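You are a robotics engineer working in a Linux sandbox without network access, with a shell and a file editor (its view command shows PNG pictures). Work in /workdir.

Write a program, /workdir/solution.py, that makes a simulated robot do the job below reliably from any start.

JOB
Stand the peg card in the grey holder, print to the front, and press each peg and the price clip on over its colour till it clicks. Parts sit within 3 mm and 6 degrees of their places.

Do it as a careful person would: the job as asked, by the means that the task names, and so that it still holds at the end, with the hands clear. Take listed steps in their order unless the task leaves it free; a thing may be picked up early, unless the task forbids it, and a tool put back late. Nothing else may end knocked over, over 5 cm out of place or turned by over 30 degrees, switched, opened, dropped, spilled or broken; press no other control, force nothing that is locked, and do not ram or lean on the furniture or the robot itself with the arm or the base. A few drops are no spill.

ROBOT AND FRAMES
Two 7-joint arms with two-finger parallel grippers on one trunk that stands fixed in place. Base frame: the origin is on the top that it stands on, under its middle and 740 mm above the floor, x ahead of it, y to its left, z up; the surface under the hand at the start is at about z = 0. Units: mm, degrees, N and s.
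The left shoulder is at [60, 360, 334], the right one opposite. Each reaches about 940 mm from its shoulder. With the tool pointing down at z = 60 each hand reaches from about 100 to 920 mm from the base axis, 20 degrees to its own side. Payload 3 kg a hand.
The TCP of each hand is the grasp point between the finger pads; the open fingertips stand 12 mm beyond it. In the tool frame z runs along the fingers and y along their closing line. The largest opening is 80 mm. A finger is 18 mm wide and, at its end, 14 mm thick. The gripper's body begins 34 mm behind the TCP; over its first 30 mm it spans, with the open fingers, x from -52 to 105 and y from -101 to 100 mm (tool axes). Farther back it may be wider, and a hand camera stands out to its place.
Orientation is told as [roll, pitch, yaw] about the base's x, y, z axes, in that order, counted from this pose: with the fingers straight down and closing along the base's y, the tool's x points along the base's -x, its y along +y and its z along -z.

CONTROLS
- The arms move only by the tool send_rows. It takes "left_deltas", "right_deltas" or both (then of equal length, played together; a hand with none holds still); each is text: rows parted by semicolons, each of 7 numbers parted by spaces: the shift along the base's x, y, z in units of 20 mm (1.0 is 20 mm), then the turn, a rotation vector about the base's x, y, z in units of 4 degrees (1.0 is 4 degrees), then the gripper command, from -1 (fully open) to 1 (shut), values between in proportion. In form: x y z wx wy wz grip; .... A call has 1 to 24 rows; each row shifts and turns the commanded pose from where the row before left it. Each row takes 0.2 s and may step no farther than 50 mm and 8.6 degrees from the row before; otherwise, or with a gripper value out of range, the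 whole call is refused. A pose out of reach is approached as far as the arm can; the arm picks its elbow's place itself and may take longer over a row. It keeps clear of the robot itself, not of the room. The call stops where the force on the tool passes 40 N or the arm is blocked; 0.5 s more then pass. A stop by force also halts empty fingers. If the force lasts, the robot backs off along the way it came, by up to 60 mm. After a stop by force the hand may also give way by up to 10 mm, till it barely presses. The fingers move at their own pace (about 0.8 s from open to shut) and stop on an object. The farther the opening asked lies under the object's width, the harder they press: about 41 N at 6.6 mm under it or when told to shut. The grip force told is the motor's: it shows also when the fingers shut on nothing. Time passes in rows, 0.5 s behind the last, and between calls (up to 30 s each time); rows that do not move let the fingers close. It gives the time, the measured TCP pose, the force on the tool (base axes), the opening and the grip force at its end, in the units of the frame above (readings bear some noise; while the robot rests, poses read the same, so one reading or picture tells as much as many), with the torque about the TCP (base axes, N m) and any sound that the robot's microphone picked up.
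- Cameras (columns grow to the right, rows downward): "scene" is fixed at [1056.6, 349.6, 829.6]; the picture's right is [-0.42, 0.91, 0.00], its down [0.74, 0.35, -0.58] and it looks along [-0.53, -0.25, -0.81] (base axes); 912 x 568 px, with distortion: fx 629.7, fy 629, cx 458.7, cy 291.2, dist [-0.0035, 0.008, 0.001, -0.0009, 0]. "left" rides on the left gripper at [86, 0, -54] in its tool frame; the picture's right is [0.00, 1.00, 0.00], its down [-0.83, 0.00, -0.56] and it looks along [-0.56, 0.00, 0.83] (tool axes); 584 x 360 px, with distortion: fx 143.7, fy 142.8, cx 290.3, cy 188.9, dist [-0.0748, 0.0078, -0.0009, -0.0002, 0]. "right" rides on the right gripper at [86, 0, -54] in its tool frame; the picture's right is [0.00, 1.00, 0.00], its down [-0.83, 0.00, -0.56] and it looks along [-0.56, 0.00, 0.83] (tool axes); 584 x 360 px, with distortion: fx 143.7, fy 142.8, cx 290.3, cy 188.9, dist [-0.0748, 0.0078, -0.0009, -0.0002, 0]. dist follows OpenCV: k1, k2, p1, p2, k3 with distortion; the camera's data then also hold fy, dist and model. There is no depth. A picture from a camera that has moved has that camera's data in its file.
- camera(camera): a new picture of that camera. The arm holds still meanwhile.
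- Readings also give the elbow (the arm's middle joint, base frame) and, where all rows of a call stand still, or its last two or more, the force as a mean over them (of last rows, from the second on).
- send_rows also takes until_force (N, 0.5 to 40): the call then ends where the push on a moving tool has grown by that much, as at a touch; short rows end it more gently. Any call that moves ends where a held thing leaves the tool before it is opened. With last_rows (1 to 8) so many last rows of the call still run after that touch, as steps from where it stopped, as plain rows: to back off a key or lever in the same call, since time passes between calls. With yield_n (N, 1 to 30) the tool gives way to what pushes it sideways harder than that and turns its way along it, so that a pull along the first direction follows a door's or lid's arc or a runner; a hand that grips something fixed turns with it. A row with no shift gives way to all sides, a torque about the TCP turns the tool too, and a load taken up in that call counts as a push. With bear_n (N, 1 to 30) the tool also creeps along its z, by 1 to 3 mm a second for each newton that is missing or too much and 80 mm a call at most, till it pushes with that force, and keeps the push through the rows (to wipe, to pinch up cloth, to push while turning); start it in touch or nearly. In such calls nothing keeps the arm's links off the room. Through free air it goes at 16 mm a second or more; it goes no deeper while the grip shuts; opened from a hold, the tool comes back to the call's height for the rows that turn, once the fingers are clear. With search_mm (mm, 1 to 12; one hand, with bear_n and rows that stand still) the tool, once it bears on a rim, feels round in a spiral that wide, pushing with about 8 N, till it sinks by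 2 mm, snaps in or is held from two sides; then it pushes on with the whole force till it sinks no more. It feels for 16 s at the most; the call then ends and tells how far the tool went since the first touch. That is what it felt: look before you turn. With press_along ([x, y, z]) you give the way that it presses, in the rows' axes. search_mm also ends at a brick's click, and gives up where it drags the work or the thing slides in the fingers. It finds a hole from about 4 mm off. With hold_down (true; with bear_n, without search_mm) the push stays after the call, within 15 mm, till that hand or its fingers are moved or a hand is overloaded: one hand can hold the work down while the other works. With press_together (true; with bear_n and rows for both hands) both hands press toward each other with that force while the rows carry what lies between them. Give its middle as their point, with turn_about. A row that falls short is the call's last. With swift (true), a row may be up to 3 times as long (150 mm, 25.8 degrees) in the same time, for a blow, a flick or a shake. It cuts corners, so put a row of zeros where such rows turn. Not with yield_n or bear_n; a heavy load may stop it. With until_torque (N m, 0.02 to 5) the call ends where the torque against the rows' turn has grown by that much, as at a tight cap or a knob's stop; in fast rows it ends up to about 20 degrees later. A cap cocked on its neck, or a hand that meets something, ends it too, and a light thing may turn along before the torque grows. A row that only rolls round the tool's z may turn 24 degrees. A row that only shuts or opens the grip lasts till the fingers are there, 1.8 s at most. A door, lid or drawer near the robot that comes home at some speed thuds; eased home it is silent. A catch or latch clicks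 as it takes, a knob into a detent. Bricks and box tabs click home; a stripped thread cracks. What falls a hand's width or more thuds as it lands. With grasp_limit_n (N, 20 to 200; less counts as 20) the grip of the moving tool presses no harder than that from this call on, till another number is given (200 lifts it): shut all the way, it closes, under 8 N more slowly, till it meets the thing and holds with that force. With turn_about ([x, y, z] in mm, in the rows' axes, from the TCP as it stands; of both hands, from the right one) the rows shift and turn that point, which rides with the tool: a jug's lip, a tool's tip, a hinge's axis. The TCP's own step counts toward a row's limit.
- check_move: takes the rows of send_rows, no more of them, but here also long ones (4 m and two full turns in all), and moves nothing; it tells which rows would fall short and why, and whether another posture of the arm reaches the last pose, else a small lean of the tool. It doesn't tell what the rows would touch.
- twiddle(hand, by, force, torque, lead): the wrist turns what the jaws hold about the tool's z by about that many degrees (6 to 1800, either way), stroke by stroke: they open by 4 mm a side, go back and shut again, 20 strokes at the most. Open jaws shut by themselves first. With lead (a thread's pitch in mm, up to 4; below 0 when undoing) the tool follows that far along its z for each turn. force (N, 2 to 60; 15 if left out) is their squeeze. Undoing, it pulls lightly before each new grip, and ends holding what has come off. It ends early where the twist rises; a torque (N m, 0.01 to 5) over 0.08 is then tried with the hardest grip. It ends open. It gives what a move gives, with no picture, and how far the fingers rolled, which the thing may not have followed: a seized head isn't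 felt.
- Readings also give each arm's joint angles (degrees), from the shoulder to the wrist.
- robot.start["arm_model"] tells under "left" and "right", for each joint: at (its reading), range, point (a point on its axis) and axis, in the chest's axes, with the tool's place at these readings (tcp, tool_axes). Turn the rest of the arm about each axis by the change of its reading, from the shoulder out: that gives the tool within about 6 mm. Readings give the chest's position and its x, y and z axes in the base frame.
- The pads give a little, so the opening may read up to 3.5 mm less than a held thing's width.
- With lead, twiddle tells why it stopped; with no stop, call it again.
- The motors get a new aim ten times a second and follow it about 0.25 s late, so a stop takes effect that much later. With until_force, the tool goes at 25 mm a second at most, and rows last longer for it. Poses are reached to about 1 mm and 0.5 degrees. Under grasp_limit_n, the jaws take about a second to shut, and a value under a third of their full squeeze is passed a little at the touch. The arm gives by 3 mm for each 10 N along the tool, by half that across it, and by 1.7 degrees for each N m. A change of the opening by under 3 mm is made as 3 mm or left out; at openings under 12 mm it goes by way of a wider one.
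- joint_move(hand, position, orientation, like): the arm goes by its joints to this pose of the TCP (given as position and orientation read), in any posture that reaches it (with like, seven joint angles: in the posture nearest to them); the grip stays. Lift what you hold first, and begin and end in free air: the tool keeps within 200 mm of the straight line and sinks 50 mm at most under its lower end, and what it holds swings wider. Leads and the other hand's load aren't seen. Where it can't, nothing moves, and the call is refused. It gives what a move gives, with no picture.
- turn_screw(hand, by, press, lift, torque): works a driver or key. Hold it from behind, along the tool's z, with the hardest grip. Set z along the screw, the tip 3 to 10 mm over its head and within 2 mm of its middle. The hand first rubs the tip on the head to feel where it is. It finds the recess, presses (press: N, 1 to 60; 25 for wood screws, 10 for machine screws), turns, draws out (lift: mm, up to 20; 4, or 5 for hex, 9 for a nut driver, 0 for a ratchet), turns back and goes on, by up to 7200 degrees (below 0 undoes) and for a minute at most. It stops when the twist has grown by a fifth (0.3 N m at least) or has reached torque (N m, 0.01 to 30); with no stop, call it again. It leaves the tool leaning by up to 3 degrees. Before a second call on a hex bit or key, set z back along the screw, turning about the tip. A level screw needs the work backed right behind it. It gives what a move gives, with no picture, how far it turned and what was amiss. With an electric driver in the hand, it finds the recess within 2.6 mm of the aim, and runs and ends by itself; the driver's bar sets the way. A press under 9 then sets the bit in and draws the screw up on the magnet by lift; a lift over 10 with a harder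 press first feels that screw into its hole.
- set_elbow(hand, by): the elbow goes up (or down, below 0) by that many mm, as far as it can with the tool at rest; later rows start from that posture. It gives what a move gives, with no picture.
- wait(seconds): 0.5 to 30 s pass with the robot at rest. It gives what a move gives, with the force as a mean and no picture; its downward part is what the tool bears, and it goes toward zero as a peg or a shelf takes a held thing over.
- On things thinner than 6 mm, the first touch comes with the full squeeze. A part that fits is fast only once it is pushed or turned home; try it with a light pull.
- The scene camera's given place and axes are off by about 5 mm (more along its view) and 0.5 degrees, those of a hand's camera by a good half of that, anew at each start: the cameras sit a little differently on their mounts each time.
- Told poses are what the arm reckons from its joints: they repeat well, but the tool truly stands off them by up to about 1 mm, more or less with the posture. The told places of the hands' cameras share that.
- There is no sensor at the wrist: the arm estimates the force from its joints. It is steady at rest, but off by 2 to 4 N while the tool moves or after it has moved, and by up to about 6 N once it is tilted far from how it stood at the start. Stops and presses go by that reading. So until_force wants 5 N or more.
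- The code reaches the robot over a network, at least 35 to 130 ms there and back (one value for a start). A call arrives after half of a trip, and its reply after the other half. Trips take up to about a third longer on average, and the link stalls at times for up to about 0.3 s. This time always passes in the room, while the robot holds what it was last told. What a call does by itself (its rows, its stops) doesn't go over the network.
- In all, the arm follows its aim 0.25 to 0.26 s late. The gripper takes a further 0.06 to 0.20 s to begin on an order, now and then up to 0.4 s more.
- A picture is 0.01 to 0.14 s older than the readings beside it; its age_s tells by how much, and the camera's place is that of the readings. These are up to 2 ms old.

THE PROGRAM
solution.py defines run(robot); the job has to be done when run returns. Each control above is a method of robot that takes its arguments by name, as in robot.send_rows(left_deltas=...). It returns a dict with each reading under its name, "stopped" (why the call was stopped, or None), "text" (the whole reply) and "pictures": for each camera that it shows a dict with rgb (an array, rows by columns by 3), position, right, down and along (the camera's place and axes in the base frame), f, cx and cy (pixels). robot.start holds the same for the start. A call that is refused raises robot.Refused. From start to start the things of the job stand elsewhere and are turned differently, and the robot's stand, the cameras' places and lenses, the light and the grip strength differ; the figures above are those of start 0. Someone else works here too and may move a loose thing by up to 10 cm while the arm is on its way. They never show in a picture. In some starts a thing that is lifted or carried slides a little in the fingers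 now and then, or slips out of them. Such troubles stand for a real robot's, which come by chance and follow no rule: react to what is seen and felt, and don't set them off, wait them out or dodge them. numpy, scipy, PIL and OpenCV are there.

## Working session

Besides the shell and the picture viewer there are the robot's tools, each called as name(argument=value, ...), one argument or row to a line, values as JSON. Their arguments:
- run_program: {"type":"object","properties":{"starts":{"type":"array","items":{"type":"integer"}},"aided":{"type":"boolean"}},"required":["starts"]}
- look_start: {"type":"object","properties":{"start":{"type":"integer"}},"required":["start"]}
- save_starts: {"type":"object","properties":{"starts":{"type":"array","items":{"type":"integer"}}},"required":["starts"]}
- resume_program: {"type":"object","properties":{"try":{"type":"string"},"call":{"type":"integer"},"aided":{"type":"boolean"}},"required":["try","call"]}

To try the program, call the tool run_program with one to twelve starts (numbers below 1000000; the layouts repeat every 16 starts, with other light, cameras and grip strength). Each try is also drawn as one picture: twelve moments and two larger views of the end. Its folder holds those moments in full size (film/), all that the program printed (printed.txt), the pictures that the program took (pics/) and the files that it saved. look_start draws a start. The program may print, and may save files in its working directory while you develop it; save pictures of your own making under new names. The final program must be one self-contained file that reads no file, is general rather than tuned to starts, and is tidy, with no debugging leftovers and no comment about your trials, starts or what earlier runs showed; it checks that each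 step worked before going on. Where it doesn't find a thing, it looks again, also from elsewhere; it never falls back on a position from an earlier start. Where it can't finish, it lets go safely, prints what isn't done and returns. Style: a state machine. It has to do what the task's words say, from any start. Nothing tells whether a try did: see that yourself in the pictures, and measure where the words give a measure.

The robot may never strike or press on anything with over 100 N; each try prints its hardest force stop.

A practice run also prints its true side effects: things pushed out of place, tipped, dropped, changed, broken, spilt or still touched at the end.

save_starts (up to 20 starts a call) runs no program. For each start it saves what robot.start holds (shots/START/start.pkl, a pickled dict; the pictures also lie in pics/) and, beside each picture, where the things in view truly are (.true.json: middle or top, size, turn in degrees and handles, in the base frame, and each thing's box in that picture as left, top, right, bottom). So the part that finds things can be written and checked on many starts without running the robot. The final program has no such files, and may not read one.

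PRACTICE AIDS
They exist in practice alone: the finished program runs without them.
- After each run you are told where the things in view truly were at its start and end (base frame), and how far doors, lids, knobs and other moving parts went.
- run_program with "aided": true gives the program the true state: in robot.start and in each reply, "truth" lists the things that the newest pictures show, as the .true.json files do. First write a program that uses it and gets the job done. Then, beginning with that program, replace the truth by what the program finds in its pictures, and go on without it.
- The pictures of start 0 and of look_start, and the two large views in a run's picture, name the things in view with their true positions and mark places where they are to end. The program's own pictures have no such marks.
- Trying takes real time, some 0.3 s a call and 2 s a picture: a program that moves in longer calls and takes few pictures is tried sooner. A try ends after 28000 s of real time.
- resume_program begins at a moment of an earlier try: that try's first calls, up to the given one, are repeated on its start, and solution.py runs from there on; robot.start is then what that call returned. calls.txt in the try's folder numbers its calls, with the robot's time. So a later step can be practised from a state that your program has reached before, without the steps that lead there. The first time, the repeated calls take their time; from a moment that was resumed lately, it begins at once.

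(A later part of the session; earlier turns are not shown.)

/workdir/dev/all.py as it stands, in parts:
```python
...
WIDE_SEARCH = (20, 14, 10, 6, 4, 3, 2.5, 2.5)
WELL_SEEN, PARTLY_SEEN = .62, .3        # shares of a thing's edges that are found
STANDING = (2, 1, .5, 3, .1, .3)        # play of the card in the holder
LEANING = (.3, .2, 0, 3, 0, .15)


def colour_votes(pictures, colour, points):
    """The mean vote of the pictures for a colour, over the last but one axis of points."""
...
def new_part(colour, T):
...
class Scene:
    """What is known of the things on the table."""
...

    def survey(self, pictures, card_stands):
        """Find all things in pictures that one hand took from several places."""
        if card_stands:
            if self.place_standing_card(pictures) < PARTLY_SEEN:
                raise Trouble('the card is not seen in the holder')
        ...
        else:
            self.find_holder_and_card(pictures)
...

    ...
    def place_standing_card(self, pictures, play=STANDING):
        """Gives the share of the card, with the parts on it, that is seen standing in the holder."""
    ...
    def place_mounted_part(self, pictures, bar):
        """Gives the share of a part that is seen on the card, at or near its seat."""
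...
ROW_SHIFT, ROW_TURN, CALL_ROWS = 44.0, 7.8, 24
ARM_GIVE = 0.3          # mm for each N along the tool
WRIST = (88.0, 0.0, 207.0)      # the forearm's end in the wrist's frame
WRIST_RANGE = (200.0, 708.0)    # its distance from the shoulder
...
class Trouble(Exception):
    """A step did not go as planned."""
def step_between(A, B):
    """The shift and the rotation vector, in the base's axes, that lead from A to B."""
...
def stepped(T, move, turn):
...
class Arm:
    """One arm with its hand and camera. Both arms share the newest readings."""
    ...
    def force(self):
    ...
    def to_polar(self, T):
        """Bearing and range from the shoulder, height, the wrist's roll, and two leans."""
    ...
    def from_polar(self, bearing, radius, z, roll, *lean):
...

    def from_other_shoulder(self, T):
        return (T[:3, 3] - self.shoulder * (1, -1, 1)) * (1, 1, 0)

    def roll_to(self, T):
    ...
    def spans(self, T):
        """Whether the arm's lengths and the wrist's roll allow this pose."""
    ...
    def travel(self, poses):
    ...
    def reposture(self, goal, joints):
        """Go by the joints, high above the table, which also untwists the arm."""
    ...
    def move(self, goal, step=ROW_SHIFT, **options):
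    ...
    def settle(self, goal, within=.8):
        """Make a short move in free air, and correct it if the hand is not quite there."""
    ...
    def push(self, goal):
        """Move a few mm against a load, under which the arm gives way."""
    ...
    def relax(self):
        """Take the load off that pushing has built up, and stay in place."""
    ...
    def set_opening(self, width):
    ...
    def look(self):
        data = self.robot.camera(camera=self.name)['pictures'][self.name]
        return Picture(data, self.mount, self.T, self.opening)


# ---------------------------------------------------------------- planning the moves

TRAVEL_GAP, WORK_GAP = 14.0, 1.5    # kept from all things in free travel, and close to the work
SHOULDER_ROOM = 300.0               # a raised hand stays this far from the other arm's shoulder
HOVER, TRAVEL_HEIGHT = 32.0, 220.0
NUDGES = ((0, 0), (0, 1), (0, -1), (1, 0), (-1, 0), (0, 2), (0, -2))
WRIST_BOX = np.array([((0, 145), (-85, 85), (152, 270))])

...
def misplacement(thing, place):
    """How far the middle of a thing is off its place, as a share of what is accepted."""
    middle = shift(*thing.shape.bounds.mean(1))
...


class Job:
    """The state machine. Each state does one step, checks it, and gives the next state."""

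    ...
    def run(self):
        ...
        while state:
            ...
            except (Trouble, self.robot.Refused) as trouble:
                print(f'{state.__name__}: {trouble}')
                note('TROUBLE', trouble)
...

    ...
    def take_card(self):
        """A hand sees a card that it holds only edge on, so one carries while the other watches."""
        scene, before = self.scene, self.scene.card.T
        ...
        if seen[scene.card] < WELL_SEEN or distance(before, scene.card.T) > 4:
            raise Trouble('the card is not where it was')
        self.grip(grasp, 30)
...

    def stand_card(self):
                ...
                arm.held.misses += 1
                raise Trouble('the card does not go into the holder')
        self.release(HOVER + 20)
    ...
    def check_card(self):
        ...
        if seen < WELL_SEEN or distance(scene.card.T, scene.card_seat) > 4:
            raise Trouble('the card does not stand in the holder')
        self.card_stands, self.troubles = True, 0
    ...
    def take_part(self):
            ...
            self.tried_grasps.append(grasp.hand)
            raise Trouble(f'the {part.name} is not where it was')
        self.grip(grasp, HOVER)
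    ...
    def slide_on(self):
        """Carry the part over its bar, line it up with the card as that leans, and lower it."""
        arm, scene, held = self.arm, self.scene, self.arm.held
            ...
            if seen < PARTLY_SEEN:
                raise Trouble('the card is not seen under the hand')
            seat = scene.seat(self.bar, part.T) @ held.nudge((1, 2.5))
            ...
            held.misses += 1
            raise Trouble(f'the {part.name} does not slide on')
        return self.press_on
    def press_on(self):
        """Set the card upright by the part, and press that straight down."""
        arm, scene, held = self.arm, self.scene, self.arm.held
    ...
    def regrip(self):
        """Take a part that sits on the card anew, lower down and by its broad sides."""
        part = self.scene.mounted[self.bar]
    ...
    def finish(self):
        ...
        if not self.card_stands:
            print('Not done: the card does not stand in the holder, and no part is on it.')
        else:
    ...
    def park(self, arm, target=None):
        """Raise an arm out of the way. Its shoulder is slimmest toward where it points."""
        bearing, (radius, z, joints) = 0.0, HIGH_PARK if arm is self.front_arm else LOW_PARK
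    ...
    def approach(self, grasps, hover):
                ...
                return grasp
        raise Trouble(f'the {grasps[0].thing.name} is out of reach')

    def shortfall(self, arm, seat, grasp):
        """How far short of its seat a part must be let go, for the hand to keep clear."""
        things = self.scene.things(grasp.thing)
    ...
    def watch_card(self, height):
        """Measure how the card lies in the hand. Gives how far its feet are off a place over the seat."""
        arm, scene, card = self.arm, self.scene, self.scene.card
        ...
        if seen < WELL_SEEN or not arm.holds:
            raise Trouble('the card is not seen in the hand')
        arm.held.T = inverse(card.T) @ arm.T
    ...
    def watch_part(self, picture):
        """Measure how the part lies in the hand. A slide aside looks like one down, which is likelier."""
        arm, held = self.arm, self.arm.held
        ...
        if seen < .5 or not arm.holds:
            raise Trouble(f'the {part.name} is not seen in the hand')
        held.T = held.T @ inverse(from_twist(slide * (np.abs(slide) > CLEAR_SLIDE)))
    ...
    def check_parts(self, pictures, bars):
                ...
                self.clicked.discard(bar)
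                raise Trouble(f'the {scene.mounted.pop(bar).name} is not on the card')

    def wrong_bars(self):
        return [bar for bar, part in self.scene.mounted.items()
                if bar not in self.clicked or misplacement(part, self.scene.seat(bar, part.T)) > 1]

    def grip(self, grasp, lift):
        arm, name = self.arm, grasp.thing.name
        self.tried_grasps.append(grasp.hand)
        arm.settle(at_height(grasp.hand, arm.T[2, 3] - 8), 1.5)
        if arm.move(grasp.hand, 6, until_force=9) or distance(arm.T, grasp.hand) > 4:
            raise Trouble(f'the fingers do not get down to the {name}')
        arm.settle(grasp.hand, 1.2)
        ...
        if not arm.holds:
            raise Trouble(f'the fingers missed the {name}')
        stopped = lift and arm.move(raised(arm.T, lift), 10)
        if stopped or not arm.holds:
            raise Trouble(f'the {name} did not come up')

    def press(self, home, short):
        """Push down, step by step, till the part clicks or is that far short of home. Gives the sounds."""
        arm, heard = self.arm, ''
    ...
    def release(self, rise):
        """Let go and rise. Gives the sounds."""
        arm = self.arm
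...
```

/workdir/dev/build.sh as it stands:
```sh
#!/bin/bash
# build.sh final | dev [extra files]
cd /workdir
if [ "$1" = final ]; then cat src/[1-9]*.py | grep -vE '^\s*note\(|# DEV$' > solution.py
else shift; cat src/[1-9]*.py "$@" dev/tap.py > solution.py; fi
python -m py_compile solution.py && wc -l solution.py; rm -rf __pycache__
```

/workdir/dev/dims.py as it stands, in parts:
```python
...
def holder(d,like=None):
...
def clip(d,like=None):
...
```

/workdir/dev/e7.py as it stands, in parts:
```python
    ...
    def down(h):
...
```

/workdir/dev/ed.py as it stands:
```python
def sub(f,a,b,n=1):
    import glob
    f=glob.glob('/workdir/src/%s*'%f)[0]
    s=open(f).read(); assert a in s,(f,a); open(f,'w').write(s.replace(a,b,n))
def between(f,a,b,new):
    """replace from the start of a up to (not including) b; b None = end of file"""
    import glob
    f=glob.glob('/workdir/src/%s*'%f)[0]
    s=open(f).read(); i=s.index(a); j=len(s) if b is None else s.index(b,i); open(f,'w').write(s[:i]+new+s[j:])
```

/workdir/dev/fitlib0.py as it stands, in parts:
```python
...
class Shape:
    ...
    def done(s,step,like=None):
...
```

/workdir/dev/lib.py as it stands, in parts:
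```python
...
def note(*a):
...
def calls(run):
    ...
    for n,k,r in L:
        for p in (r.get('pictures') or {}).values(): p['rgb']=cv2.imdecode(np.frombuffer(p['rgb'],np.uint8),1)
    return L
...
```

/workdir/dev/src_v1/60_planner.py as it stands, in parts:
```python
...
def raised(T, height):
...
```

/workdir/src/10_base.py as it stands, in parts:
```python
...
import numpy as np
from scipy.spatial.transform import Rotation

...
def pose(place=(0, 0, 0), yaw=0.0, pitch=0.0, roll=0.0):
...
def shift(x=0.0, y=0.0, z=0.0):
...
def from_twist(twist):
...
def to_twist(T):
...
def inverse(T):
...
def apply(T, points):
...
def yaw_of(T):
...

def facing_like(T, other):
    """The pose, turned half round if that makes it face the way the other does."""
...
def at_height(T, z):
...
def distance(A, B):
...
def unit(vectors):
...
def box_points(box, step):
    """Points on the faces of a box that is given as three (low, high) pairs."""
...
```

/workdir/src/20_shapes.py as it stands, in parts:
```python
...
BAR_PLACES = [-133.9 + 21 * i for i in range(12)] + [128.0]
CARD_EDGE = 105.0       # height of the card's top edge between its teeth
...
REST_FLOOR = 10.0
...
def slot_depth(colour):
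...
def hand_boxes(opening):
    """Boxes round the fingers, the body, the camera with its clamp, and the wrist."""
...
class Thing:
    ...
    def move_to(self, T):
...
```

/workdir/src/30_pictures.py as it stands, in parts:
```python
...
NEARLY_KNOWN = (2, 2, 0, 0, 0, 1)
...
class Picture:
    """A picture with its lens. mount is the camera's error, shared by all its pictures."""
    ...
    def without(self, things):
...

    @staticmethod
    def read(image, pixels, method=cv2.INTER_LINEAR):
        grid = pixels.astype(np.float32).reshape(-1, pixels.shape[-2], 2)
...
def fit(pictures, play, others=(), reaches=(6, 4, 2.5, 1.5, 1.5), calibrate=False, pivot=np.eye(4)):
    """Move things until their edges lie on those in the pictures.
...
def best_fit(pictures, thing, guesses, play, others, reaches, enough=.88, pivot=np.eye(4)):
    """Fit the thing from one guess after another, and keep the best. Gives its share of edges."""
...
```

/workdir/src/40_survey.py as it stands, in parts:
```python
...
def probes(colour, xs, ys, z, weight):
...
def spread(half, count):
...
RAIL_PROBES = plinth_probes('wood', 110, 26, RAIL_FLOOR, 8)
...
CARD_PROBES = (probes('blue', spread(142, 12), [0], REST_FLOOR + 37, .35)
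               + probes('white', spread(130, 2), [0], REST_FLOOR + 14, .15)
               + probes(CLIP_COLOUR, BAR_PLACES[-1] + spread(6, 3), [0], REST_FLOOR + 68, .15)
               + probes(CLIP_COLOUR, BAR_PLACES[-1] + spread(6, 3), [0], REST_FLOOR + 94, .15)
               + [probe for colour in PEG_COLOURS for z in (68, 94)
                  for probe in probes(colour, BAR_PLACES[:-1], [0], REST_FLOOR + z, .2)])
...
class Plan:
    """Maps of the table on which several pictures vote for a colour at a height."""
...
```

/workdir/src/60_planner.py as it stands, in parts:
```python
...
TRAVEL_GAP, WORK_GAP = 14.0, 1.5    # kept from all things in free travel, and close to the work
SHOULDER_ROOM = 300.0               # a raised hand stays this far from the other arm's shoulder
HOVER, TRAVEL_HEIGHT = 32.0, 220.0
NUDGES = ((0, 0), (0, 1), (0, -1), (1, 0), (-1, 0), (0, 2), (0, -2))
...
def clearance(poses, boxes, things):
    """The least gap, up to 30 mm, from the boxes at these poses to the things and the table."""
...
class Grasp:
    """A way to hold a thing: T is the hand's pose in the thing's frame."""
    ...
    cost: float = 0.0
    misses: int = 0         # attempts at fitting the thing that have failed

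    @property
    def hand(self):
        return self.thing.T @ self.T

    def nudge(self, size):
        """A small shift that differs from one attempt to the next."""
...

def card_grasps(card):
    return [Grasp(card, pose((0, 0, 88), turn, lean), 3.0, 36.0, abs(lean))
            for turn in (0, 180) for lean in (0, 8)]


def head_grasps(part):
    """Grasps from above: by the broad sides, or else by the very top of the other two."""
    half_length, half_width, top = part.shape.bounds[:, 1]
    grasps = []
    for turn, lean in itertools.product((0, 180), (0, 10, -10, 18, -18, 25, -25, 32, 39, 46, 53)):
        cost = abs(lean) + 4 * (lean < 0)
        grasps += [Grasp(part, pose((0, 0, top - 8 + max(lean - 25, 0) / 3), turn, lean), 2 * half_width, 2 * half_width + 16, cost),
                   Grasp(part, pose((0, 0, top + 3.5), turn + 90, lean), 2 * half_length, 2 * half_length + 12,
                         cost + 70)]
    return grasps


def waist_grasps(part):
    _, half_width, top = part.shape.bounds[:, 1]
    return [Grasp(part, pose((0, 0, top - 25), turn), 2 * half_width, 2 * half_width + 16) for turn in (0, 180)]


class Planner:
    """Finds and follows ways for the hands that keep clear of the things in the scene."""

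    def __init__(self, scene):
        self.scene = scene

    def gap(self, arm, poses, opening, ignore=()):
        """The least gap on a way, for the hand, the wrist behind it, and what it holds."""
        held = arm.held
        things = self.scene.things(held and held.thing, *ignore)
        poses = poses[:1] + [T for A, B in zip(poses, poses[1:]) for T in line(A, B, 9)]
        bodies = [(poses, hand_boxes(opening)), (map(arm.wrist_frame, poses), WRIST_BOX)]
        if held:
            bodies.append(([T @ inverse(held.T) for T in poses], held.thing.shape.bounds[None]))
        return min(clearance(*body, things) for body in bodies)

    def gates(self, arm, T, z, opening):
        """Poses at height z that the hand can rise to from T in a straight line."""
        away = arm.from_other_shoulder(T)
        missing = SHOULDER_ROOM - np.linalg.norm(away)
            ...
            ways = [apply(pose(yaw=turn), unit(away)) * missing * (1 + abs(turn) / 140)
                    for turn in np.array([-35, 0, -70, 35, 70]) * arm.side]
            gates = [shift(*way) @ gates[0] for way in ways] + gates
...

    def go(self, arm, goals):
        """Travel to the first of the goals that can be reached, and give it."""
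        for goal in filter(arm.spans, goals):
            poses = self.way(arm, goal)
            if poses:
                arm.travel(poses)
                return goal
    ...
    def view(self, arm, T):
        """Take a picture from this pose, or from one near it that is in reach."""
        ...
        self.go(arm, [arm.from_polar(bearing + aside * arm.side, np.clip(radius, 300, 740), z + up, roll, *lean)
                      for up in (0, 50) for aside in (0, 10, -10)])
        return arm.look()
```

```bash
cd /workdir/dev && cat > t.py <<'E'
from ed import *
# ---- arm
sub('50','ARM_GIVE = 0.3          # mm for each N along the tool\n','')
sub('50','''    @property
    def calibrated(self):
        return self.mount.any()

''','')
sub('50','''    def from_other_shoulder(self, T):
        return (T[:3, 3] - self.shoulder * (1, -1, 1)) * (1, 1, 0)
''','''    def from_nearer_shoulder(self, T):
        return np.r_[T[:2, 3] - np.copysign(self.shoulder[:2], T[:2, 3]), 0]
''')
sub('50','''        return Picture(data, self.mount, self.T, self.opening)
''','''        return Picture(data, self.mount, self.T, self.opening)

    def calibrate(self):
        """Correct the camera's mount by the pads, as they show at two openings."""
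        pictures = []
        for opening in (30, 80):
            self.set_opening(opening)
            pictures.append(self.look())
        fit(pictures, {}, (), WIDE_SEARCH, calibrate=True)
''')
sub('10','''def facing_like(''','''def tilt_of(T):
    return np.degrees(np.arccos(np.clip(T[2, 2], -1, 1)))


def upright(T):
    return pose(T[:3, 3], yaw_of(T))


def facing_like(''')
sub('10','from scipy.spatial.transform','from scipy import ndimage\nfrom scipy.spatial import KDTree\nfrom scipy.spatial.transform')
# ---- planner
sub('60',"from the other arm's shoulder","from the shoulders")
sub('60','''        away = arm.from_other_shoulder(T)''','''        away = arm.from_nearer_shoulder(T)''')
sub('60','np.array([-35, 0, -70, 35, 70]) * arm.side]','np.array([35, 0, 70, -35, -70]) * np.sign(T[1, 3])]')
sub('60','''    misses: int = 0         # attempts at fitting the thing that have failed
''','''    misses: int = 0                 # attempts at fitting the thing that have failed
    origin: np.ndarray = None       # where the thing was taken from
''')
between('60','def card_grasps(','class Planner','''def card_grasps(card):
    return [Grasp(card, pose((0, 0, z), turn, lean), 3.0, 36.0, 3 * lean)
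            for turn in (0, 180) for lean, z in ((0, 79), (8, 83))]


def part_grasp(part, z, turn, lean, cost):
    """A grasp across a part at some height. Unturned, it is by the broad sides."""
    half_length, half_width, _ = part.shape.bounds[:, 1]
    width, room = (2 * half_length, 12) if turn % 180 else (2 * half_width, 16)
    return Grasp(part, pose((0, 0, z), turn, lean), width, width + room, cost)


def head_grasps(part):
    """Grasps from above: by the broad sides, or else by the very top of the other two."""
    top = part.shape.bounds[2, 1]
    for turn, lean in itertools.product((0, 180), (0, 10, -10, 18, -18, 25, -25, 32, 39, 46, 53)):
        cost = abs(lean) + 4 * (lean < 0)
        yield part_grasp(part, top - 8 + max(lean - 25, 0) / 3, turn, lean, cost)
        yield part_grasp(part, top + 3.5, turn + 90, lean, cost + 70)


def waist_grasps(part):
    top = part.shape.bounds[2, 1]
    return [part_grasp(part, top - depth, turn, lean, 25 - depth + abs(lean))
            for turn in (0, 180) for depth in (25, 18, 12) for lean in (0, 10, -10, 20, -20)]


def loose_grasps(part):
    """Grasps for a part that lies anyhow: across its head, or else from end to end."""
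    top = part.shape.bounds[2, 1]
    for turn, lean in itertools.product((0, 180), range(-180, 180, 15)):
        across = [part_grasp(part, top - 12, turn + side, lean, abs(lean)) for side in (0, 90)]
        lengthwise = Grasp(part, pose((0, 0, top / 2), turn, 0, 90) @ pose(pitch=lean), top, top + 12, 200)
        for grasp in across + [lengthwise]:
            if tilt_of(grasp.hand) < 53 and abs(grasp.hand[2, 1]) < .35:
                rise = max(0, WORK_GAP + 1.1 - clearance([grasp.hand], hand_boxes(grasp.opening), ()))
                for extra in (0, 5):
                    T = inverse(part.T) @ raised(grasp.hand, rise + extra)
                    if rise + extra < 13:
                        yield replace(grasp, T=T, cost=grasp.cost + tilt_of(grasp.hand) / 3 + extra)


''')
sub('60','''    def go(self, arm, goals):
        """Travel to the first of the goals that can be reached, and give it."""
        for goal in filter(arm.spans, goals):
            poses = self.way(arm, goal)
            if poses:
''','''    def go(self, arm, goals, room=WORK_GAP):
        """Travel to the first of the goals that is free and can be reached, and give it."""
        for goal in filter(arm.spans, goals):
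            if self.gap(arm, [goal], arm.opening) > room and (poses := self.way(arm, goal)):
''')
sub('60','''for up in (0, 50) for aside in (0, 10, -10)])''','''for up in (0, 40, 80, 140, 200) for aside in (0, 8, -8)], TRAVEL_GAP)''')
# ---- scene
sub('45','''LEANING = (.3, .2, 0, 3, 0, .15)
''','''LEANING = (.3, .2, 0, 3, 0, .15)
ANYHOW = (10, 10, 10, 20, 20, 20)
''')
sub('45','''    def survey(self, pictures, card_stands):''','''    def lacks(self, colour):
        known = [part.colour for part in (*self.waiting, *self.mounted.values())]
        return known.count(colour) < self.bar_colours.count(colour)

    def bar_under(self, part):
        """The bare bar over which a part rides on the card, or None."""
        crotch = shift(z=slot_depth(part.colour))
        for bar, (x, colour) in enumerate(zip(BAR_PLACES, self.bar_colours)):
            on_edge = distance(part.T @ crotch, self.card.T @ shift(x, 0, CARD_EDGE + 3)) < 10
            if on_edge and bar not in self.mounted and tilt_of(part.T) < (35 if colour == part.colour else 15):
                return bar
        return None

    def free_spots(self):
        """Places in the middle of the table and before the card, the roomiest first."""
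        spots = box_points(((380, 680), (-280, 280), (0, 0)), 50)
        spots = spots[apply(inverse(self.holder.T), spots)[:, 1] < -110]
        cloud = np.vstack([thing.cloud for thing in self.things()])
        room, _ = KDTree(cloud[:, :2]).query(spots[:, :2])
        return spots[np.argsort(-room)]

    def survey(self, pictures, card_stands):''')
sub('45','''    @staticmethod
    def parts_on(''','''    def stray_spots(self, pictures, colour):
        """Places on the card's edge and on the table where a colour shows outside the known things."""
        coloured = self.things(self.holder, self.rest, *self.rails)
        plan = Plan([picture.without(coloured) for picture in pictures])
        edge = apply(self.card.T, [[(x, 0, z) for z in (122, 128)] for x in spread(150, 61)])
        votes = colour_votes(plan.pictures, colour, edge)
        spots = [edge[votes.argmax(), 0]] if votes.max() > .5 else []
        barred = (np.abs(plan.cells - (530, 0)) > (430, 420)).any(2)
        for z in (8, 30):
            for T in plan.search(probes(colour, spread(3, 2), spread(3, 2), z, 1), [0], .4, 2, 60, barred):
                barred |= np.linalg.norm(plan.cells - T[:2, 3], axis=2) < 50
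                spots.append(at_height(T, z)[:3, 3])
        return spots

    def find_stray(self, pictures, colour, spot):
        """The part of that colour near a spot, however it lies; or None."""
        cells = spot + np.moveaxis(np.mgrid[-56:57:4, -56:57:4, -56:57:4], 0, -1)
        votes = colour_votes(pictures, colour, cells.reshape(-1, 1, 3)).reshape(cells.shape[:3])
        blobs, count = ndimage.label((votes > .7) & (cells[..., 2] > 0))
        if not count:
            return None
        nearness = np.exp(-np.linalg.norm(cells - spot, axis=-1) / 15)
        body = cells[blobs == 1 + ndimage.sum(nearness, blobs, range(1, count + 1)).argmax()]
        x, y, z = np.linalg.svd(body - body.mean(0), full_matrices=False)[2][0]
        along = pose(body.mean(0), *np.degrees([np.arctan2(y, x), np.arccos(z)]))
        part, found = new_part(colour, np.eye(4)), []
        middle = part.middle
        for end in (0, 180):
            guesses = [along @ pose(yaw=spin, roll=end) @ inverse(middle) for spin in (0, 90, 45, 135)]
            seen = best_fit(pictures, part, guesses, ANYHOW, self.things(), (8, 6, 4, 3, 2, 2), .95, middle)
            found.append((seen, part.T))
        seen, part.T = max(found, key=lambda pair: pair[0])
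        note('stray', colour, [round(s, 2) for s, _ in found], part.middle[:3, 3], part.T[:3, 2], part.T[:3, 1])
        return part if seen > WELL_SEEN else None

    @staticmethod
    def parts_on(''')
E
python t.py
cat > ../src/70_job.py <<'E'

# ---------------------------------------------------------------- the job

SURVEY_VIEWS = ((280, 150, 0), (400, 190, 90), (620, 150, 90), (730, 130, 180))     # ahead, to the front, yaw
SURVEY_HEIGHT = 310.0
LOW_PARK = (400, 470, [-30, 0, 127, 0, 83, 0])      # range, height, and the joints after the first
HIGH_PARK = (380, 720, [-10, 0, 72, 0, 118, 0])
CARRY_HEIGHTS = (35, 60, 95)            # of the card's foot over the table
PLACE_ERROR, TURN_ERROR, LEAN_ERROR = 2.5, 4.5, 1.3
HARDEST_PRESS = 33.0
CARD_SLIDING = (10, .5, 10, 1, 8, .5)   # play of a thing in the fingers
PART_SLIDING = (.4, .5, 4, .5, 6, .5)
CLEAR_SLIDE = (2, 0, 3.5, 3, 6, 3)      # less than this cannot be told from the camera's error
MOST_TROUBLES = 8                       # in a row, with no step done between them
MOST_TRIES, MOST_REGRIPS = 8, 4         # for one bar
MOST_STATES = 300


def misplacement(thing, place):
    """How far the middle of a thing is off its place, as a share of what is accepted."""
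    twist = to_twist(inverse(thing.middle) @ place @ inverse(thing.T) @ thing.middle)
    return max(np.linalg.norm(twist[:3]) / PLACE_ERROR, np.linalg.norm(twist[3:]) / TURN_ERROR)


def feet_off(card, place):
    """How far the card's two lower corners are off a place at most: along, across and upward."""
    feet = np.array([(-150, 0, 0), (150, 0, 0)])
    return np.abs(apply(inverse(place) @ card.T, feet) - feet).max(0)


class Job:
    """The state machine. Each state does one step, checks it, and gives the next state."""

    def __init__(self, robot):
        readings = dict(robot.start)
        self.robot = robot
        self.arms = [Arm(robot, name, readings) for name in ('left', 'right')]
        self.front_arm, self.back_arm = self.arms
        self.arm = self.front_arm
        self.scene = Scene()
        self.planner = Planner(self.scene)
        self.card_stands = False
        self.bar = None                 # the colour bar that is being served
        self.spots = []                 # where a stray part for it may be
        self.clicked, self.searched = set(), set()
        self.troubles = 0
        self.tries, self.regrips = Counter(), Counter()
        self.tried_grasps = []

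    def run(self):
        state = self.begin
        for _ in range(MOST_STATES):
            note('STATE', state.__name__, self.bar)
            try:
                state = state()
            except (Trouble, self.robot.Refused) as trouble:
                print(f'{state.__name__}: {trouble}')
                note('TROUBLE', trouble)
                self.troubles += 1
                self.tries[self.bar] += 1
                state = self.recover
            if state is None or self.troubles > MOST_TROUBLES:
                break
        self.finish()

    # ------------------------------------------------------------ states: the card

    def begin(self):
        """The arm on the side that the print faces, where the rails stand, does most of the work."""
        hands = {arm.name: (arm.T, arm.opening) for arm in self.arms}
        plan = Plan([Picture(data, np.zeros(6), *hands.get(name, ()))
                     for name, data in self.robot.start['pictures'].items()])
        leftward = (sum(-T[1, 1] for T in plan.search(CARD_PROBES, range(0, 360, 4), 0))
                    + sum(np.clip(T[1, 3] / 150, -1, 1) for T in plan.search(RAIL_PROBES, range(-90, 90, 6), 0, 2, 120)))
        if leftward < 0:
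            self.swap_arms()
        for arm in self.arms:
            if arm.T[2, 3] < SURVEY_HEIGHT:
                arm.move(at_height(arm.T, SURVEY_HEIGHT))
            arm.calibrate()
        note('begin', leftward, [arm.mount for arm in self.arms])
        return self.survey

    def survey(self):
        scene = self.scene
        scene.survey(self.table_views(), self.card_stands)
        note('survey', self.arm.mount, [(p.name, p.T[:2, 3].round(1).tolist()) for p in scene.things()])
        if self.card_stands:
            return self.take_part
        return self.check_card if scene.card_in_holder else self.take_card

    def take_card(self):
        """A hand sees a card that it holds only edge on, so one carries while the other watches."""
        scene, before = self.scene, self.scene.card.T
        self.planner.go(self.front_arm, [scene.holder.T @ pose((x, -205, 230), 90, -25) for x in (0, 50, -50)])
        self.arm = self.back_arm
        grasp = self.approach(card_grasps(scene.card), CARD_HOVER)
        seen = fit([self.front_arm.look()], dict.fromkeys((scene.card, scene.holder), NEARLY_KNOWN),
                   scene.things(), (3, 2, 2))
        note('rest', *seen.values(), to_twist(inverse(before) @ scene.card.T), to_twist(grasp.T))
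        if seen[scene.card] < WELL_SEEN or distance(before, scene.card.T) > 4:
            raise Trouble('the card is not where it was')
        self.grip(grasp, CARRY_HEIGHTS[0] - REST_FLOOR)
        return self.carry_card

    def carry_card(self):
        """Carry it one short step, so low that it stays between the fingers even if it slides down."""
        arm, card, seat = self.arm, self.scene.card, self.scene.card_seat
        self.watch_card()
        if arm.held.T[2, 3] > CARD_EDGE - 10:
            return self.regrip_card
        ways = [[at_height(upright(T), z) for T in (card.T, seat)] for z in CARRY_HEIGHTS]
        level, goal = next((way for way in ways if self.planner.gap(arm, way @ arm.held.T, arm.opening) > 4), ways[0])
        if (feet_off(card, goal) < (1, 2, 3)).all():
            return self.stand_card
        share = min(1, 15 / feet_off(card, goal).max()) * (feet_off(card, level)[2] < 3)
        arm.move(stepped(level, *np.multiply(share, step_between(level, goal))) @ arm.held.T, 8)
        return self.carry_card

    def regrip_card(self):
        """Rest a card that has slid on what is under it, and take it lower down."""
        arm, card = self.arm, self.scene.card
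        self.touch_down()
        self.watch_card()
        grasp = min(card_grasps(card), key=lambda grasp: grasp.cost + arm.roll_to(grasp.hand))
        origin, arm.held = arm.held.origin, None
        arm.set_opening(13)
        self.grip(grasp, 0)
        arm.held.origin = origin
        return self.carry_card

    def stand_card(self):
        arm, card, seat = self.arm, self.scene.card, self.scene.card_seat
        for height, aim in ((12, seat @ arm.held.nudge(.7)), (-1.5, seat)):
            arm.move(raised(aim @ arm.held.T, height), 2, until_force=7)
            self.watch_card()
            if feet_off(card, raised(seat, max(height, 0)))[2] > 3:
                arm.held.misses += 1
                raise Trouble('the card does not go into the holder')
        self.release(CARD_HOVER)
        return self.check_card

    def check_card(self):
        scene = self.scene
        seen = scene.place_standing_card(self.card_views((-75, 75), -60))
        note('card', seen, to_twist(inverse(scene.card_seat) @ scene.card.T))
        if seen < WELL_SEEN or distance(scene.card.T, scene.card_seat) > 4:
            raise Trouble('the card does not stand in the holder')
        self.card_stands, self.troubles = True, 0
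        return self.take_part

    # ------------------------------------------------------------ states: the pegs and the clip

    def take_part(self):
        scene = self.scene
        bare = [bar for bar in range(len(BAR_PLACES)) if bar not in scene.mounted and self.tries[bar] < MOST_TRIES]
        if not bare:
            return self.inspect
        for self.bar in bare:
            if scene.lacks(self.colour) and self.colour not in self.searched:
                return self.search
        for self.bar in bare:
            if grasp := self.approach_with_either(self.options()):
                break
        else:
            return self.search
        part, before = grasp.thing, grasp.thing.T
        seen = fit([self.arm.look()], {part: (4, 4, 0, 0, 0, 1)}, scene.things())
        note('hover', part.name, round(seen[part], 2), to_twist(inverse(before) @ part.T), to_twist(grasp.T))
        if seen[part] < WELL_SEEN or distance(before, part.T) > 4:
            if self.troubles % 2:
                return self.doubt(part)
            raise Trouble(f'the {part.name} is not where it was')
        self.grip(grasp, HOVER)
        return self.slide_on

    def slide_on(self):
        """Carry the part over its bar, line it up with the card as that leans, and lower it."""
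        arm, scene, held = self.arm, self.scene, self.arm.held
        part, depth = held.thing, slot_depth(held.thing.colour)
        seats = sorted(scene.seats(self.bar),
                       key=lambda seat: 30 * self.shortfall(arm, seat, held) + arm.roll_to(seat @ held.T))
        self.planner.go(arm, [raised(seat @ held.T, depth + 25) for seat in seats])
        for _ in range(3):
            picture = arm.look()
            self.watch_part(picture)
            seen = scene.place_standing_card([picture], LEANING)
            note('lean', round(seen, 2), to_twist(inverse(scene.card_seat) @ scene.card.T))
            if seen < PARTLY_SEEN:
                raise Trouble('the card is not seen under the hand')
            seat = scene.seat(self.bar, part.T) @ held.nudge((1, 2.5))
            aside = np.linalg.norm((inverse(seat) @ part.T)[:2, 3])
            arm.settle(seat @ shift(z=depth + 13) @ held.T)
            if aside < 4:
                break
        arm.move(seat @ shift(z=max(depth - 14, depth / 2)) @ held.T, 5, until_force=7)
        note('slid', (inverse(seat) @ part.T)[:3, 3] - (0, 0, depth))
        if part.T[2, 3] > seat[2, 3] + depth - 8 or not arm.holds:
            raise Trouble(f'the {part.name} does not slide on')
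        return self.press_on

    def press_on(self):
        """Set the card upright by the part, and press that straight down."""
        arm, scene, held = self.arm, self.scene, self.arm.held
        part, height = held.thing, arm.T[2, 3]
        scene.card.move_to(scene.upright_card)
        seat = scene.seat(self.bar, part.T)
        short = min(self.shortfall(arm, seat, held), slot_depth(part.colour) / 2)
        arm.settle(at_height(seat @ held.T, height), 1.5)
        heard = self.press(seat @ held.T, short) + self.release(HOVER + 18)
        if part in scene.waiting:
            scene.waiting.remove(part)
            scene.mounted[self.bar] = part
        if heard.rfind('snap') > heard.rfind('pop'):
            self.clicked.add(self.bar)
            self.troubles = 0
        elif 'pop' in heard:
            self.clicked.discard(self.bar)
        if self.bar in self.clicked:
            part.T = seat
        if (short or self.bar not in self.clicked) and self.regrips[self.bar] < 2:
            return self.regrip
        return self.take_part

    def regrip(self):
        """Take a part that sits on the card anew, lower down and by its broad sides."""
        self.regrips[self.bar] += 1
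        self.check_parts(BAR_PLACES[self.bar] + spread(25, 2), [self.bar])
        self.grip(self.approach(waist_grasps(self.scene.mounted[self.bar]), HOVER + 18), 0)
        return self.press_on

    def inspect(self):
        scene = self.scene
        self.check_parts((-90, 0, 90), list(scene.mounted))
        wrong = self.wrong_bars()
        if abs(to_twist(inverse(scene.card_seat) @ scene.card.T)[3]) > LEAN_ERROR:
            wrong += sorted(scene.mounted, key=lambda bar: abs(BAR_PLACES[bar]))[:1]
        note('wrong', wrong, to_twist(inverse(scene.card_seat) @ scene.card.T))
        for self.bar in wrong:
            if self.regrips[self.bar] < MOST_REGRIPS:
                return self.regrip
        return None

    # ------------------------------------------------------------ states: putting things right

    def recover(self):
        arm, scene = self.arm, self.scene
        self.robot.camera(camera='scene')  # DEV
        if arm.holds and arm.held.thing is scene.card:
            return self.carry_card
        if arm.holds and arm.held.thing in scene.waiting:
            arm.held.misses += 1
            arm.move(raised(arm.T, 35), 15)
            return self.slide_on if arm.held.misses < 4 and tilt_of(arm.held.origin) < 1 else self.set_down
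        arm.held = None
        arm.set_opening(max(arm.opening + 12 * (arm.asked_opening == 0), 28))
        if arm.T[2, 3] < SURVEY_HEIGHT:
            arm.move(raised(arm.T, 50), 15)
        if not scene.holder:
            self.swap_arms()
        self.park(arm)
        return self.survey

    def search(self):
        """Look all over the table and the card for a part that does not stand ready."""
        scene = self.scene
        self.searched.add(self.colour)
        self.tries[self.bar] += 1
        if not scene.lacks(self.colour):
            return self.doubt(next(part for part in scene.waiting if part.colour == self.colour))
        pictures = self.table_views() + self.card_views((110, -110), 60, SURVEY_HEIGHT)
        self.spots = scene.stray_spots(pictures, self.colour)
        note('spots', self.colour, self.spots)
        return self.examine

    def examine(self):
        """Look closely and from three sides at a spot where a part may be."""
        scene = self.scene
        if not self.spots:
            raise Trouble(f'no {self.colour} part is in sight')
        spot = self.spots.pop(0)
        part = scene.find_stray(self.close_views(spot), self.colour, spot)
        if part is None or any(distance(part.middle, thing.middle) < 8 for thing in scene.things()):
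            return self.examine
        if (bar := scene.bar_under(part)) is not None:
            self.bar, scene.mounted[bar] = bar, part
            return self.regrip
        scene.waiting.append(part)
        if tilt_of(part.T) > 6:
            return self.pick_up
        part.T = upright(part.middle) @ inverse(part.middle) @ part.T
        return self.take_part

    def pick_up(self):
        part = self.scene.waiting[-1]
        ways = [(arm, grasp) for grasp in loose_grasps(part) for arm in self.arms]
        grasp = self.approach_with_either(self.feasible(ways, HOVER))
        if not grasp:
            print(f'pick_up: the {part.name} is out of reach')
            return self.take_part
        note('loose', to_twist(grasp.T), grasp.cost)
        self.grip(grasp, HOVER + 15)
        return self.set_down

    def set_down(self):
        """Stand the part in the open, or lay it there if the grasp does not allow that."""
        arm, held = self.arm, self.arm.held
        part = held.thing
        sides = [pose(yaw=spin) for spin in range(0, 360, 90)]
        lying = min((pose(pitch=90) @ side for side in sides), key=lambda T: tilt_of(T @ held.T))
        rests = [raised(T, -apply(T, part.shape.cloud)[:, 2].min()) for T in (np.eye(4), lying)
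                 if tilt_of(T @ held.T) < 62]
        spots = self.scene.free_spots()[:6]
        self.planner.go(arm, (goal for rest in rests for spot in spots for goal in sorted(
            (raised(pose(spot, yaw) @ rest @ held.T, 20) for yaw in range(0, 360, 45)), key=arm.roll_to)), 17)
        self.touch_down()
        self.release(HOVER)
        return self.doubt(part)

    def finish(self):
        """Put back what is still held, take the hands away, and tell what is not done."""
        arm, scene = self.arm, self.scene
        if arm.holds:
            with suppress(Trouble, self.robot.Refused):
                if arm.held.thing not in scene.mounted.values():
                    self.planner.go(arm, [raised(arm.held.origin @ arm.held.T, HOVER)])
            self.touch_down()
            self.release(CARD_HOVER)
        for arm in self.arms:
            with suppress(Trouble, self.robot.Refused):
                self.park(arm)
        if not self.card_stands:
            print('Not done: the card does not stand in the holder, and no part is on it.')
            return
        for bar, colour in enumerate(scene.bar_colours):
            if bar not in scene.mounted or bar in self.wrong_bars():
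                print(f'Not done: no {colour} part sits clicked and straight over bar {bar + 1}.')

    # ------------------------------------------------------------ choosing arms and grasps

    @property
    def colour(self):
        return self.scene.bar_colours[self.bar]

    def swap_arms(self):
        self.front_arm, self.back_arm = self.back_arm, self.front_arm

    def park_other(self, arm, target=None):
        other, = (each for each in self.arms if each is not arm)
        self.park(other, target)

    def park(self, arm, target=None):
        """Raise an arm out of the way. Its shoulder is slimmest toward where it points."""
        bearing, (radius, z, joints) = 0.0, HIGH_PARK if arm is self.front_arm else LOW_PARK
        if target is not None and arm.to_polar(target)[1] < SHOULDER_ROOM:
            bearing, (radius, z, joints) = float(arm.to_polar(target)[0]), HIGH_PARK
        goal = arm.from_polar(bearing, radius, z, 45 * arm.side, 0, 0)
        if distance(arm.T, goal) > 60:
            if arm.T[2, 3] < 380:
                now, _, _, roll, *_ = arm.to_polar(arm.T)
                self.planner.go(arm, [arm.from_polar(now * part, 450, 420, roll * .8, 0, 0) for part in (.7, 0)])
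            arm.reposture(goal, [-bearing, *joints])

    def effort(self, arm, grasp):
        failures = sum(np.abs(to_twist(inverse(T) @ grasp.hand)).max() < 5 for T in self.tried_grasps)
        in_the_open = min(self.front_arm.to_polar(grasp.hand)[1], SHOULDER_ROOM)
        return (grasp.cost + arm.roll_to(grasp.hand) / 60 + 25 * (arm is not self.arm)
                + 10 * (arm is not self.front_arm) + 60 * failures + in_the_open / 4)

    def feasible(self, ways, hover):
        """Those pairs of an arm and a grasp for which there is room, the easiest first."""
        ways = [(arm, grasp) for arm, grasp in ways if arm.spans(grasp.hand)]
        for arm, grasp in sorted(ways, key=lambda way: self.effort(*way)):
            descent = [raised(grasp.hand, hover), grasp.hand]
            if self.planner.gap(arm, descent, grasp.opening, [grasp.thing]) > WORK_GAP + 1:
                yield arm, grasp

    def options(self):
        """Ways to take a standing part so that it can be put on the bar."""
        ready = [part for part in self.scene.waiting if part.colour == self.colour and tilt_of(part.T) < 1]
        ways = [(arm, grasp) for part in ready for grasp in head_grasps(part) for arm in self.arms]
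        return ((arm, grasp) for arm, grasp in self.feasible(ways, HOVER)
                if any(self.shortfall(arm, seat, grasp) < np.inf for seat in self.scene.seats(self.bar)))

    def shortfall(self, arm, seat, grasp):
        """How far short of its seat a part must be let go, for the hand to keep clear."""
        things = self.scene.things(grasp.thing)
        for height, lowest in ((0, -3), (11, 11), (16, 16)):
            T = raised(seat @ grasp.T, lowest)
            stays_on = height <= slot_depth(grasp.thing.colour) / 2
            if stays_on and arm.spans(T) and clearance([T], hand_boxes(grasp.opening), things) > WORK_GAP:
                return height
        return np.inf

    def reach_over(self, arm, grasp, hover):
        """Travel to over the grasp, if the hand can go down from there with some reach to spare."""
        spare = shift(*-5 * unit(arm.from_nearer_shoulder(grasp.hand))) @ raised(grasp.hand, -3)
        way = self.planner.way(arm, raised(grasp.hand, hover), max(grasp.opening, arm.opening), [grasp.hand, spare])
        if way:
            self.arm, arm.asked_opening = arm, grasp.opening
            arm.travel(way)
        return bool(way)

    def approach(self, grasps, hover):
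        """Bring the working hand over the best of the grasps, and give that."""
        for arm, grasp in self.feasible([(self.arm, grasp) for grasp in grasps], hover):
            if self.reach_over(arm, grasp, hover):
                return grasp
        raise Trouble(f'the {grasps[0].thing.name} is out of reach')

    def approach_with_either(self, ways):
        """Bring a hand over its grasp by the first of the ways that works, and give that; or None."""
        for arm, grasp in ways:
            self.park_other(arm, grasp.hand)
            if self.reach_over(arm, grasp, HOVER):
                return grasp
        return None

    # ------------------------------------------------------------ looking

    def views(self, places):
        self.arm = self.front_arm
        self.park_other(self.arm)
        return [self.planner.view(self.arm, T) for T in places]

    def table_views(self):
        """After a trouble they are taken from other places."""
        side, ahead = self.front_arm.side, 15 * self.troubles
        return self.views(pose((x + ahead, side * y, SURVEY_HEIGHT), -side * yaw) for x, y, yaw in SURVEY_VIEWS)

    def card_views(self, xs, y=-30, z=205):
        return self.views(self.scene.holder.T @ pose((x, y, z), 90) for x in xs)

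    def close_views(self, spot):
        x, y, _ = spot - apply(self.scene.holder.T, (0, -150, 0))
        outward = np.degrees(np.arctan2(y, x))
        return self.views(pose(spot, outward + turn) @ shift(-30, 0, 90) for turn in (-90, 0, 90))

    def doubt(self, part):
        """Forget a part, and give the state that looks for it where it was thought to be."""
        self.scene.waiting.remove(part)
        self.spots = [part.middle[:3, 3]]
        return self.examine

    def watch_card(self):
        """Measure how the card lies in the hand."""
        arm, held = self.arm, self.arm.held
        card = held.thing
        guesses = [arm.T @ pose((x, 0, z), 0, pitch) @ inverse(held.T)
                   for pitch in (0, 7, -7, 14, -14) for x, z in ((0, 0), (0, -15), (0, -30), (10, 0), (-10, 0))]
        seen = best_fit([self.front_arm.look()], card, guesses, CARD_SLIDING, self.scene.things(),
                        WIDE_SEARCH[1:], .8, held.T)
        note('watch', round(seen, 2), to_twist(inverse(self.scene.card_seat) @ card.T), to_twist(inverse(card.T) @ arm.T))
        if seen < WELL_SEEN or not arm.holds:
            raise Trouble('the card is not seen in the hand')
        held.T = inverse(card.T) @ arm.T

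    def watch_part(self, picture):
        """Measure how the part lies in the hand. A slide aside looks like one down, which is likelier."""
        arm, held = self.arm, self.arm.held
        part = held.thing
        guesses = [arm.T @ pose((0, 0, z), 0, pitch) @ inverse(held.T) for pitch in (0, 12, -12) for z in (0, -6)]
        seen = best_fit([picture], part, guesses, PART_SLIDING, self.scene.things(),
                        (6, 4, 2.5, 1.5, 1.5), .75, held.T)
        slide = to_twist(inverse(arm.T) @ part.T @ held.T)
        note('inhand', round(seen, 2), slide, 2.0 * (np.abs(slide) > CLEAR_SLIDE)[2:].any())
        if seen < .5 or not arm.holds:
            raise Trouble(f'the {part.name} is not seen in the hand')
        held.T = held.T @ inverse(from_twist(slide * (np.abs(slide) > CLEAR_SLIDE)))
        part.T = arm.T @ inverse(held.T)

    def check_parts(self, xs, bars):
        scene, pictures = self.scene, self.card_views(xs)
        scene.place_standing_card(pictures)
        for bar in bars:
            seen = scene.place_mounted_part(pictures, bar)
            part = scene.mounted[bar]  # DEV
            note('final', bar, bar in self.clicked, round(seen, 2), to_twist(inverse(scene.seat(bar, part.T) @ shift(z=34)) @ part.T @ shift(z=34)))
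            if seen < .5:
                self.clicked.discard(bar)
                raise Trouble(f'the {scene.mounted.pop(bar).name} is not on the card')

    # ------------------------------------------------------------ handling

    def grip(self, grasp, lift):
        arm, name = self.arm, grasp.thing.name
        self.tried_grasps.append(grasp.hand)
        self.searched.discard(grasp.thing.colour)
        arm.settle(at_height(grasp.hand, arm.T[2, 3] - 8), 1.5)
        if arm.move(grasp.hand, 6, until_force=9) or distance(arm.T, grasp.hand) > 4:
            raise Trouble(f'the fingers do not get down to the {name}')
        arm.settle(grasp.hand, 1.2)
        arm.set_opening(0)
        error = (inverse(grasp.hand) @ arm.T)[:3, 3]
        arm.held = replace(grasp, T=grasp.T @ shift(error[0], 0, error[2]), origin=grasp.thing.T)
        if not arm.holds:
            raise Trouble(f'the fingers missed the {name}')
        stopped = lift and arm.move(raised(arm.T, lift), 10)
        if stopped or not arm.holds:
            raise Trouble(f'the {name} did not come up')

    def press(self, home, short):
        """Push down, step by step, till the part clicks or is that far short of home. Gives the sounds."""
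        arm, heard = self.arm, ''
        for _ in range(25):
            height, spare = arm.T[2, 3] - home[2, 3], HARDEST_PRESS - arm.force[2]
            if height < (short + .7 if short else -3) or spare < 0:
                break
            last = 'snap' in heard
            step = min(2 if last else 3.5, 1 + spare / 3)
            stopped = arm.push(raised(home, max(height - step, short - 1 if short else -5)))
            heard += arm.heard
            if stopped or last:
                break
        note('press', heard, round(arm.T[2, 3] - home[2, 3], 1), round(arm.force[2]))
        arm.relax()
        return heard + arm.heard

    def touch_down(self):
        """Lower what the hand holds till it rests on something."""
        arm = self.arm
        arm.move(raised(arm.T, -arm.held.thing.cloud[:, 2].min() - .5), 3, until_force=6)

    def release(self, rise):
        """Let go and rise. Gives the sounds."""
        arm = self.arm
        opening, arm.held = arm.held.opening, None
        arm.set_opening(opening)
        heard = arm.heard
        arm.move(raised(arm.T, rise), 16)
        return heard + arm.heard


def run(robot):
    Job(robot).run()
E
sed -i 's/^HOVER, TRAVEL_HEIGHT = 32.0, 220.0/HOVER, CARD_HOVER, TRAVEL_HEIGHT = 32.0, 60.0, 220.0/' ../src/60_planner.py; python lib.py; tail -c 200 ../src/60_planner.py | cat -A | tail -4; head -c 100 ../src/60_planner.py | cat -A
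```

```text
                      for up in (0, 40, 80, 140, 200) for aside in (0, 8, -8)], TRAVEL_GAP)$
        return arm.look()$
$
$
# ---------------------------------------------------------------- planning the moves$
$
TRAVEL_GAP, W
```

```bash
cd /workdir/dev && sed -i '1{/^$/d}' ../src/70_job.py && cat > t.py <<'E'
from ed import *
sub('70','''    # ------------------------------------------------------------ handling
''','''    def wrong_bars(self):
        scene = self.scene
        return [bar for bar, part in scene.mounted.items()
                if bar not in self.clicked or part.colour != scene.bar_colours[bar]
                or misplacement(part, scene.seat(bar, part.T)) > 1]

    # ------------------------------------------------------------ handling
''')
E
python t.py
cat > e10.py <<'E'


class Drop(Job):
    looks=0; rng=None
    def begin(self):
        self.rng=np.random.default_rng(int(self.robot.start['pictures']['scene']['f']*1000)); self.drop={1,4,7,10,12}
        self.when=int(self.rng.integers(1,6))
        return super().begin()
    def watch_card(self):
        super().watch_card(); self.looks+=1
        if self.looks==self.when:
            note('DROP card'); self.arm.set_opening(12); self.arm.set_opening(0)
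    def slide_on(self):
        arm,scene,held=self.arm,self.scene,self.arm.held
        if self.bar not in self.drop: return super().slide_on()
        self.drop.remove(self.bar); way=None
        for s in scene.seats(self.bar):
            way=way or self.planner.way(arm,raised(s@held.T,slot_depth(held.thing.colour)+25))
        k=int(self.rng.integers(0,len(way)+1)); note('DROP',held.thing.name,k,len(way))
        if k: arm.travel(way[:k])
        arm.set_opening(held.width+8); arm.set_opening(0)
        raise Trouble('dropped')
def run(robot): Drop(robot).run()
E
cd .. && dev/build.sh dev dev/e10.py
```

```text
1759 solution.py
```

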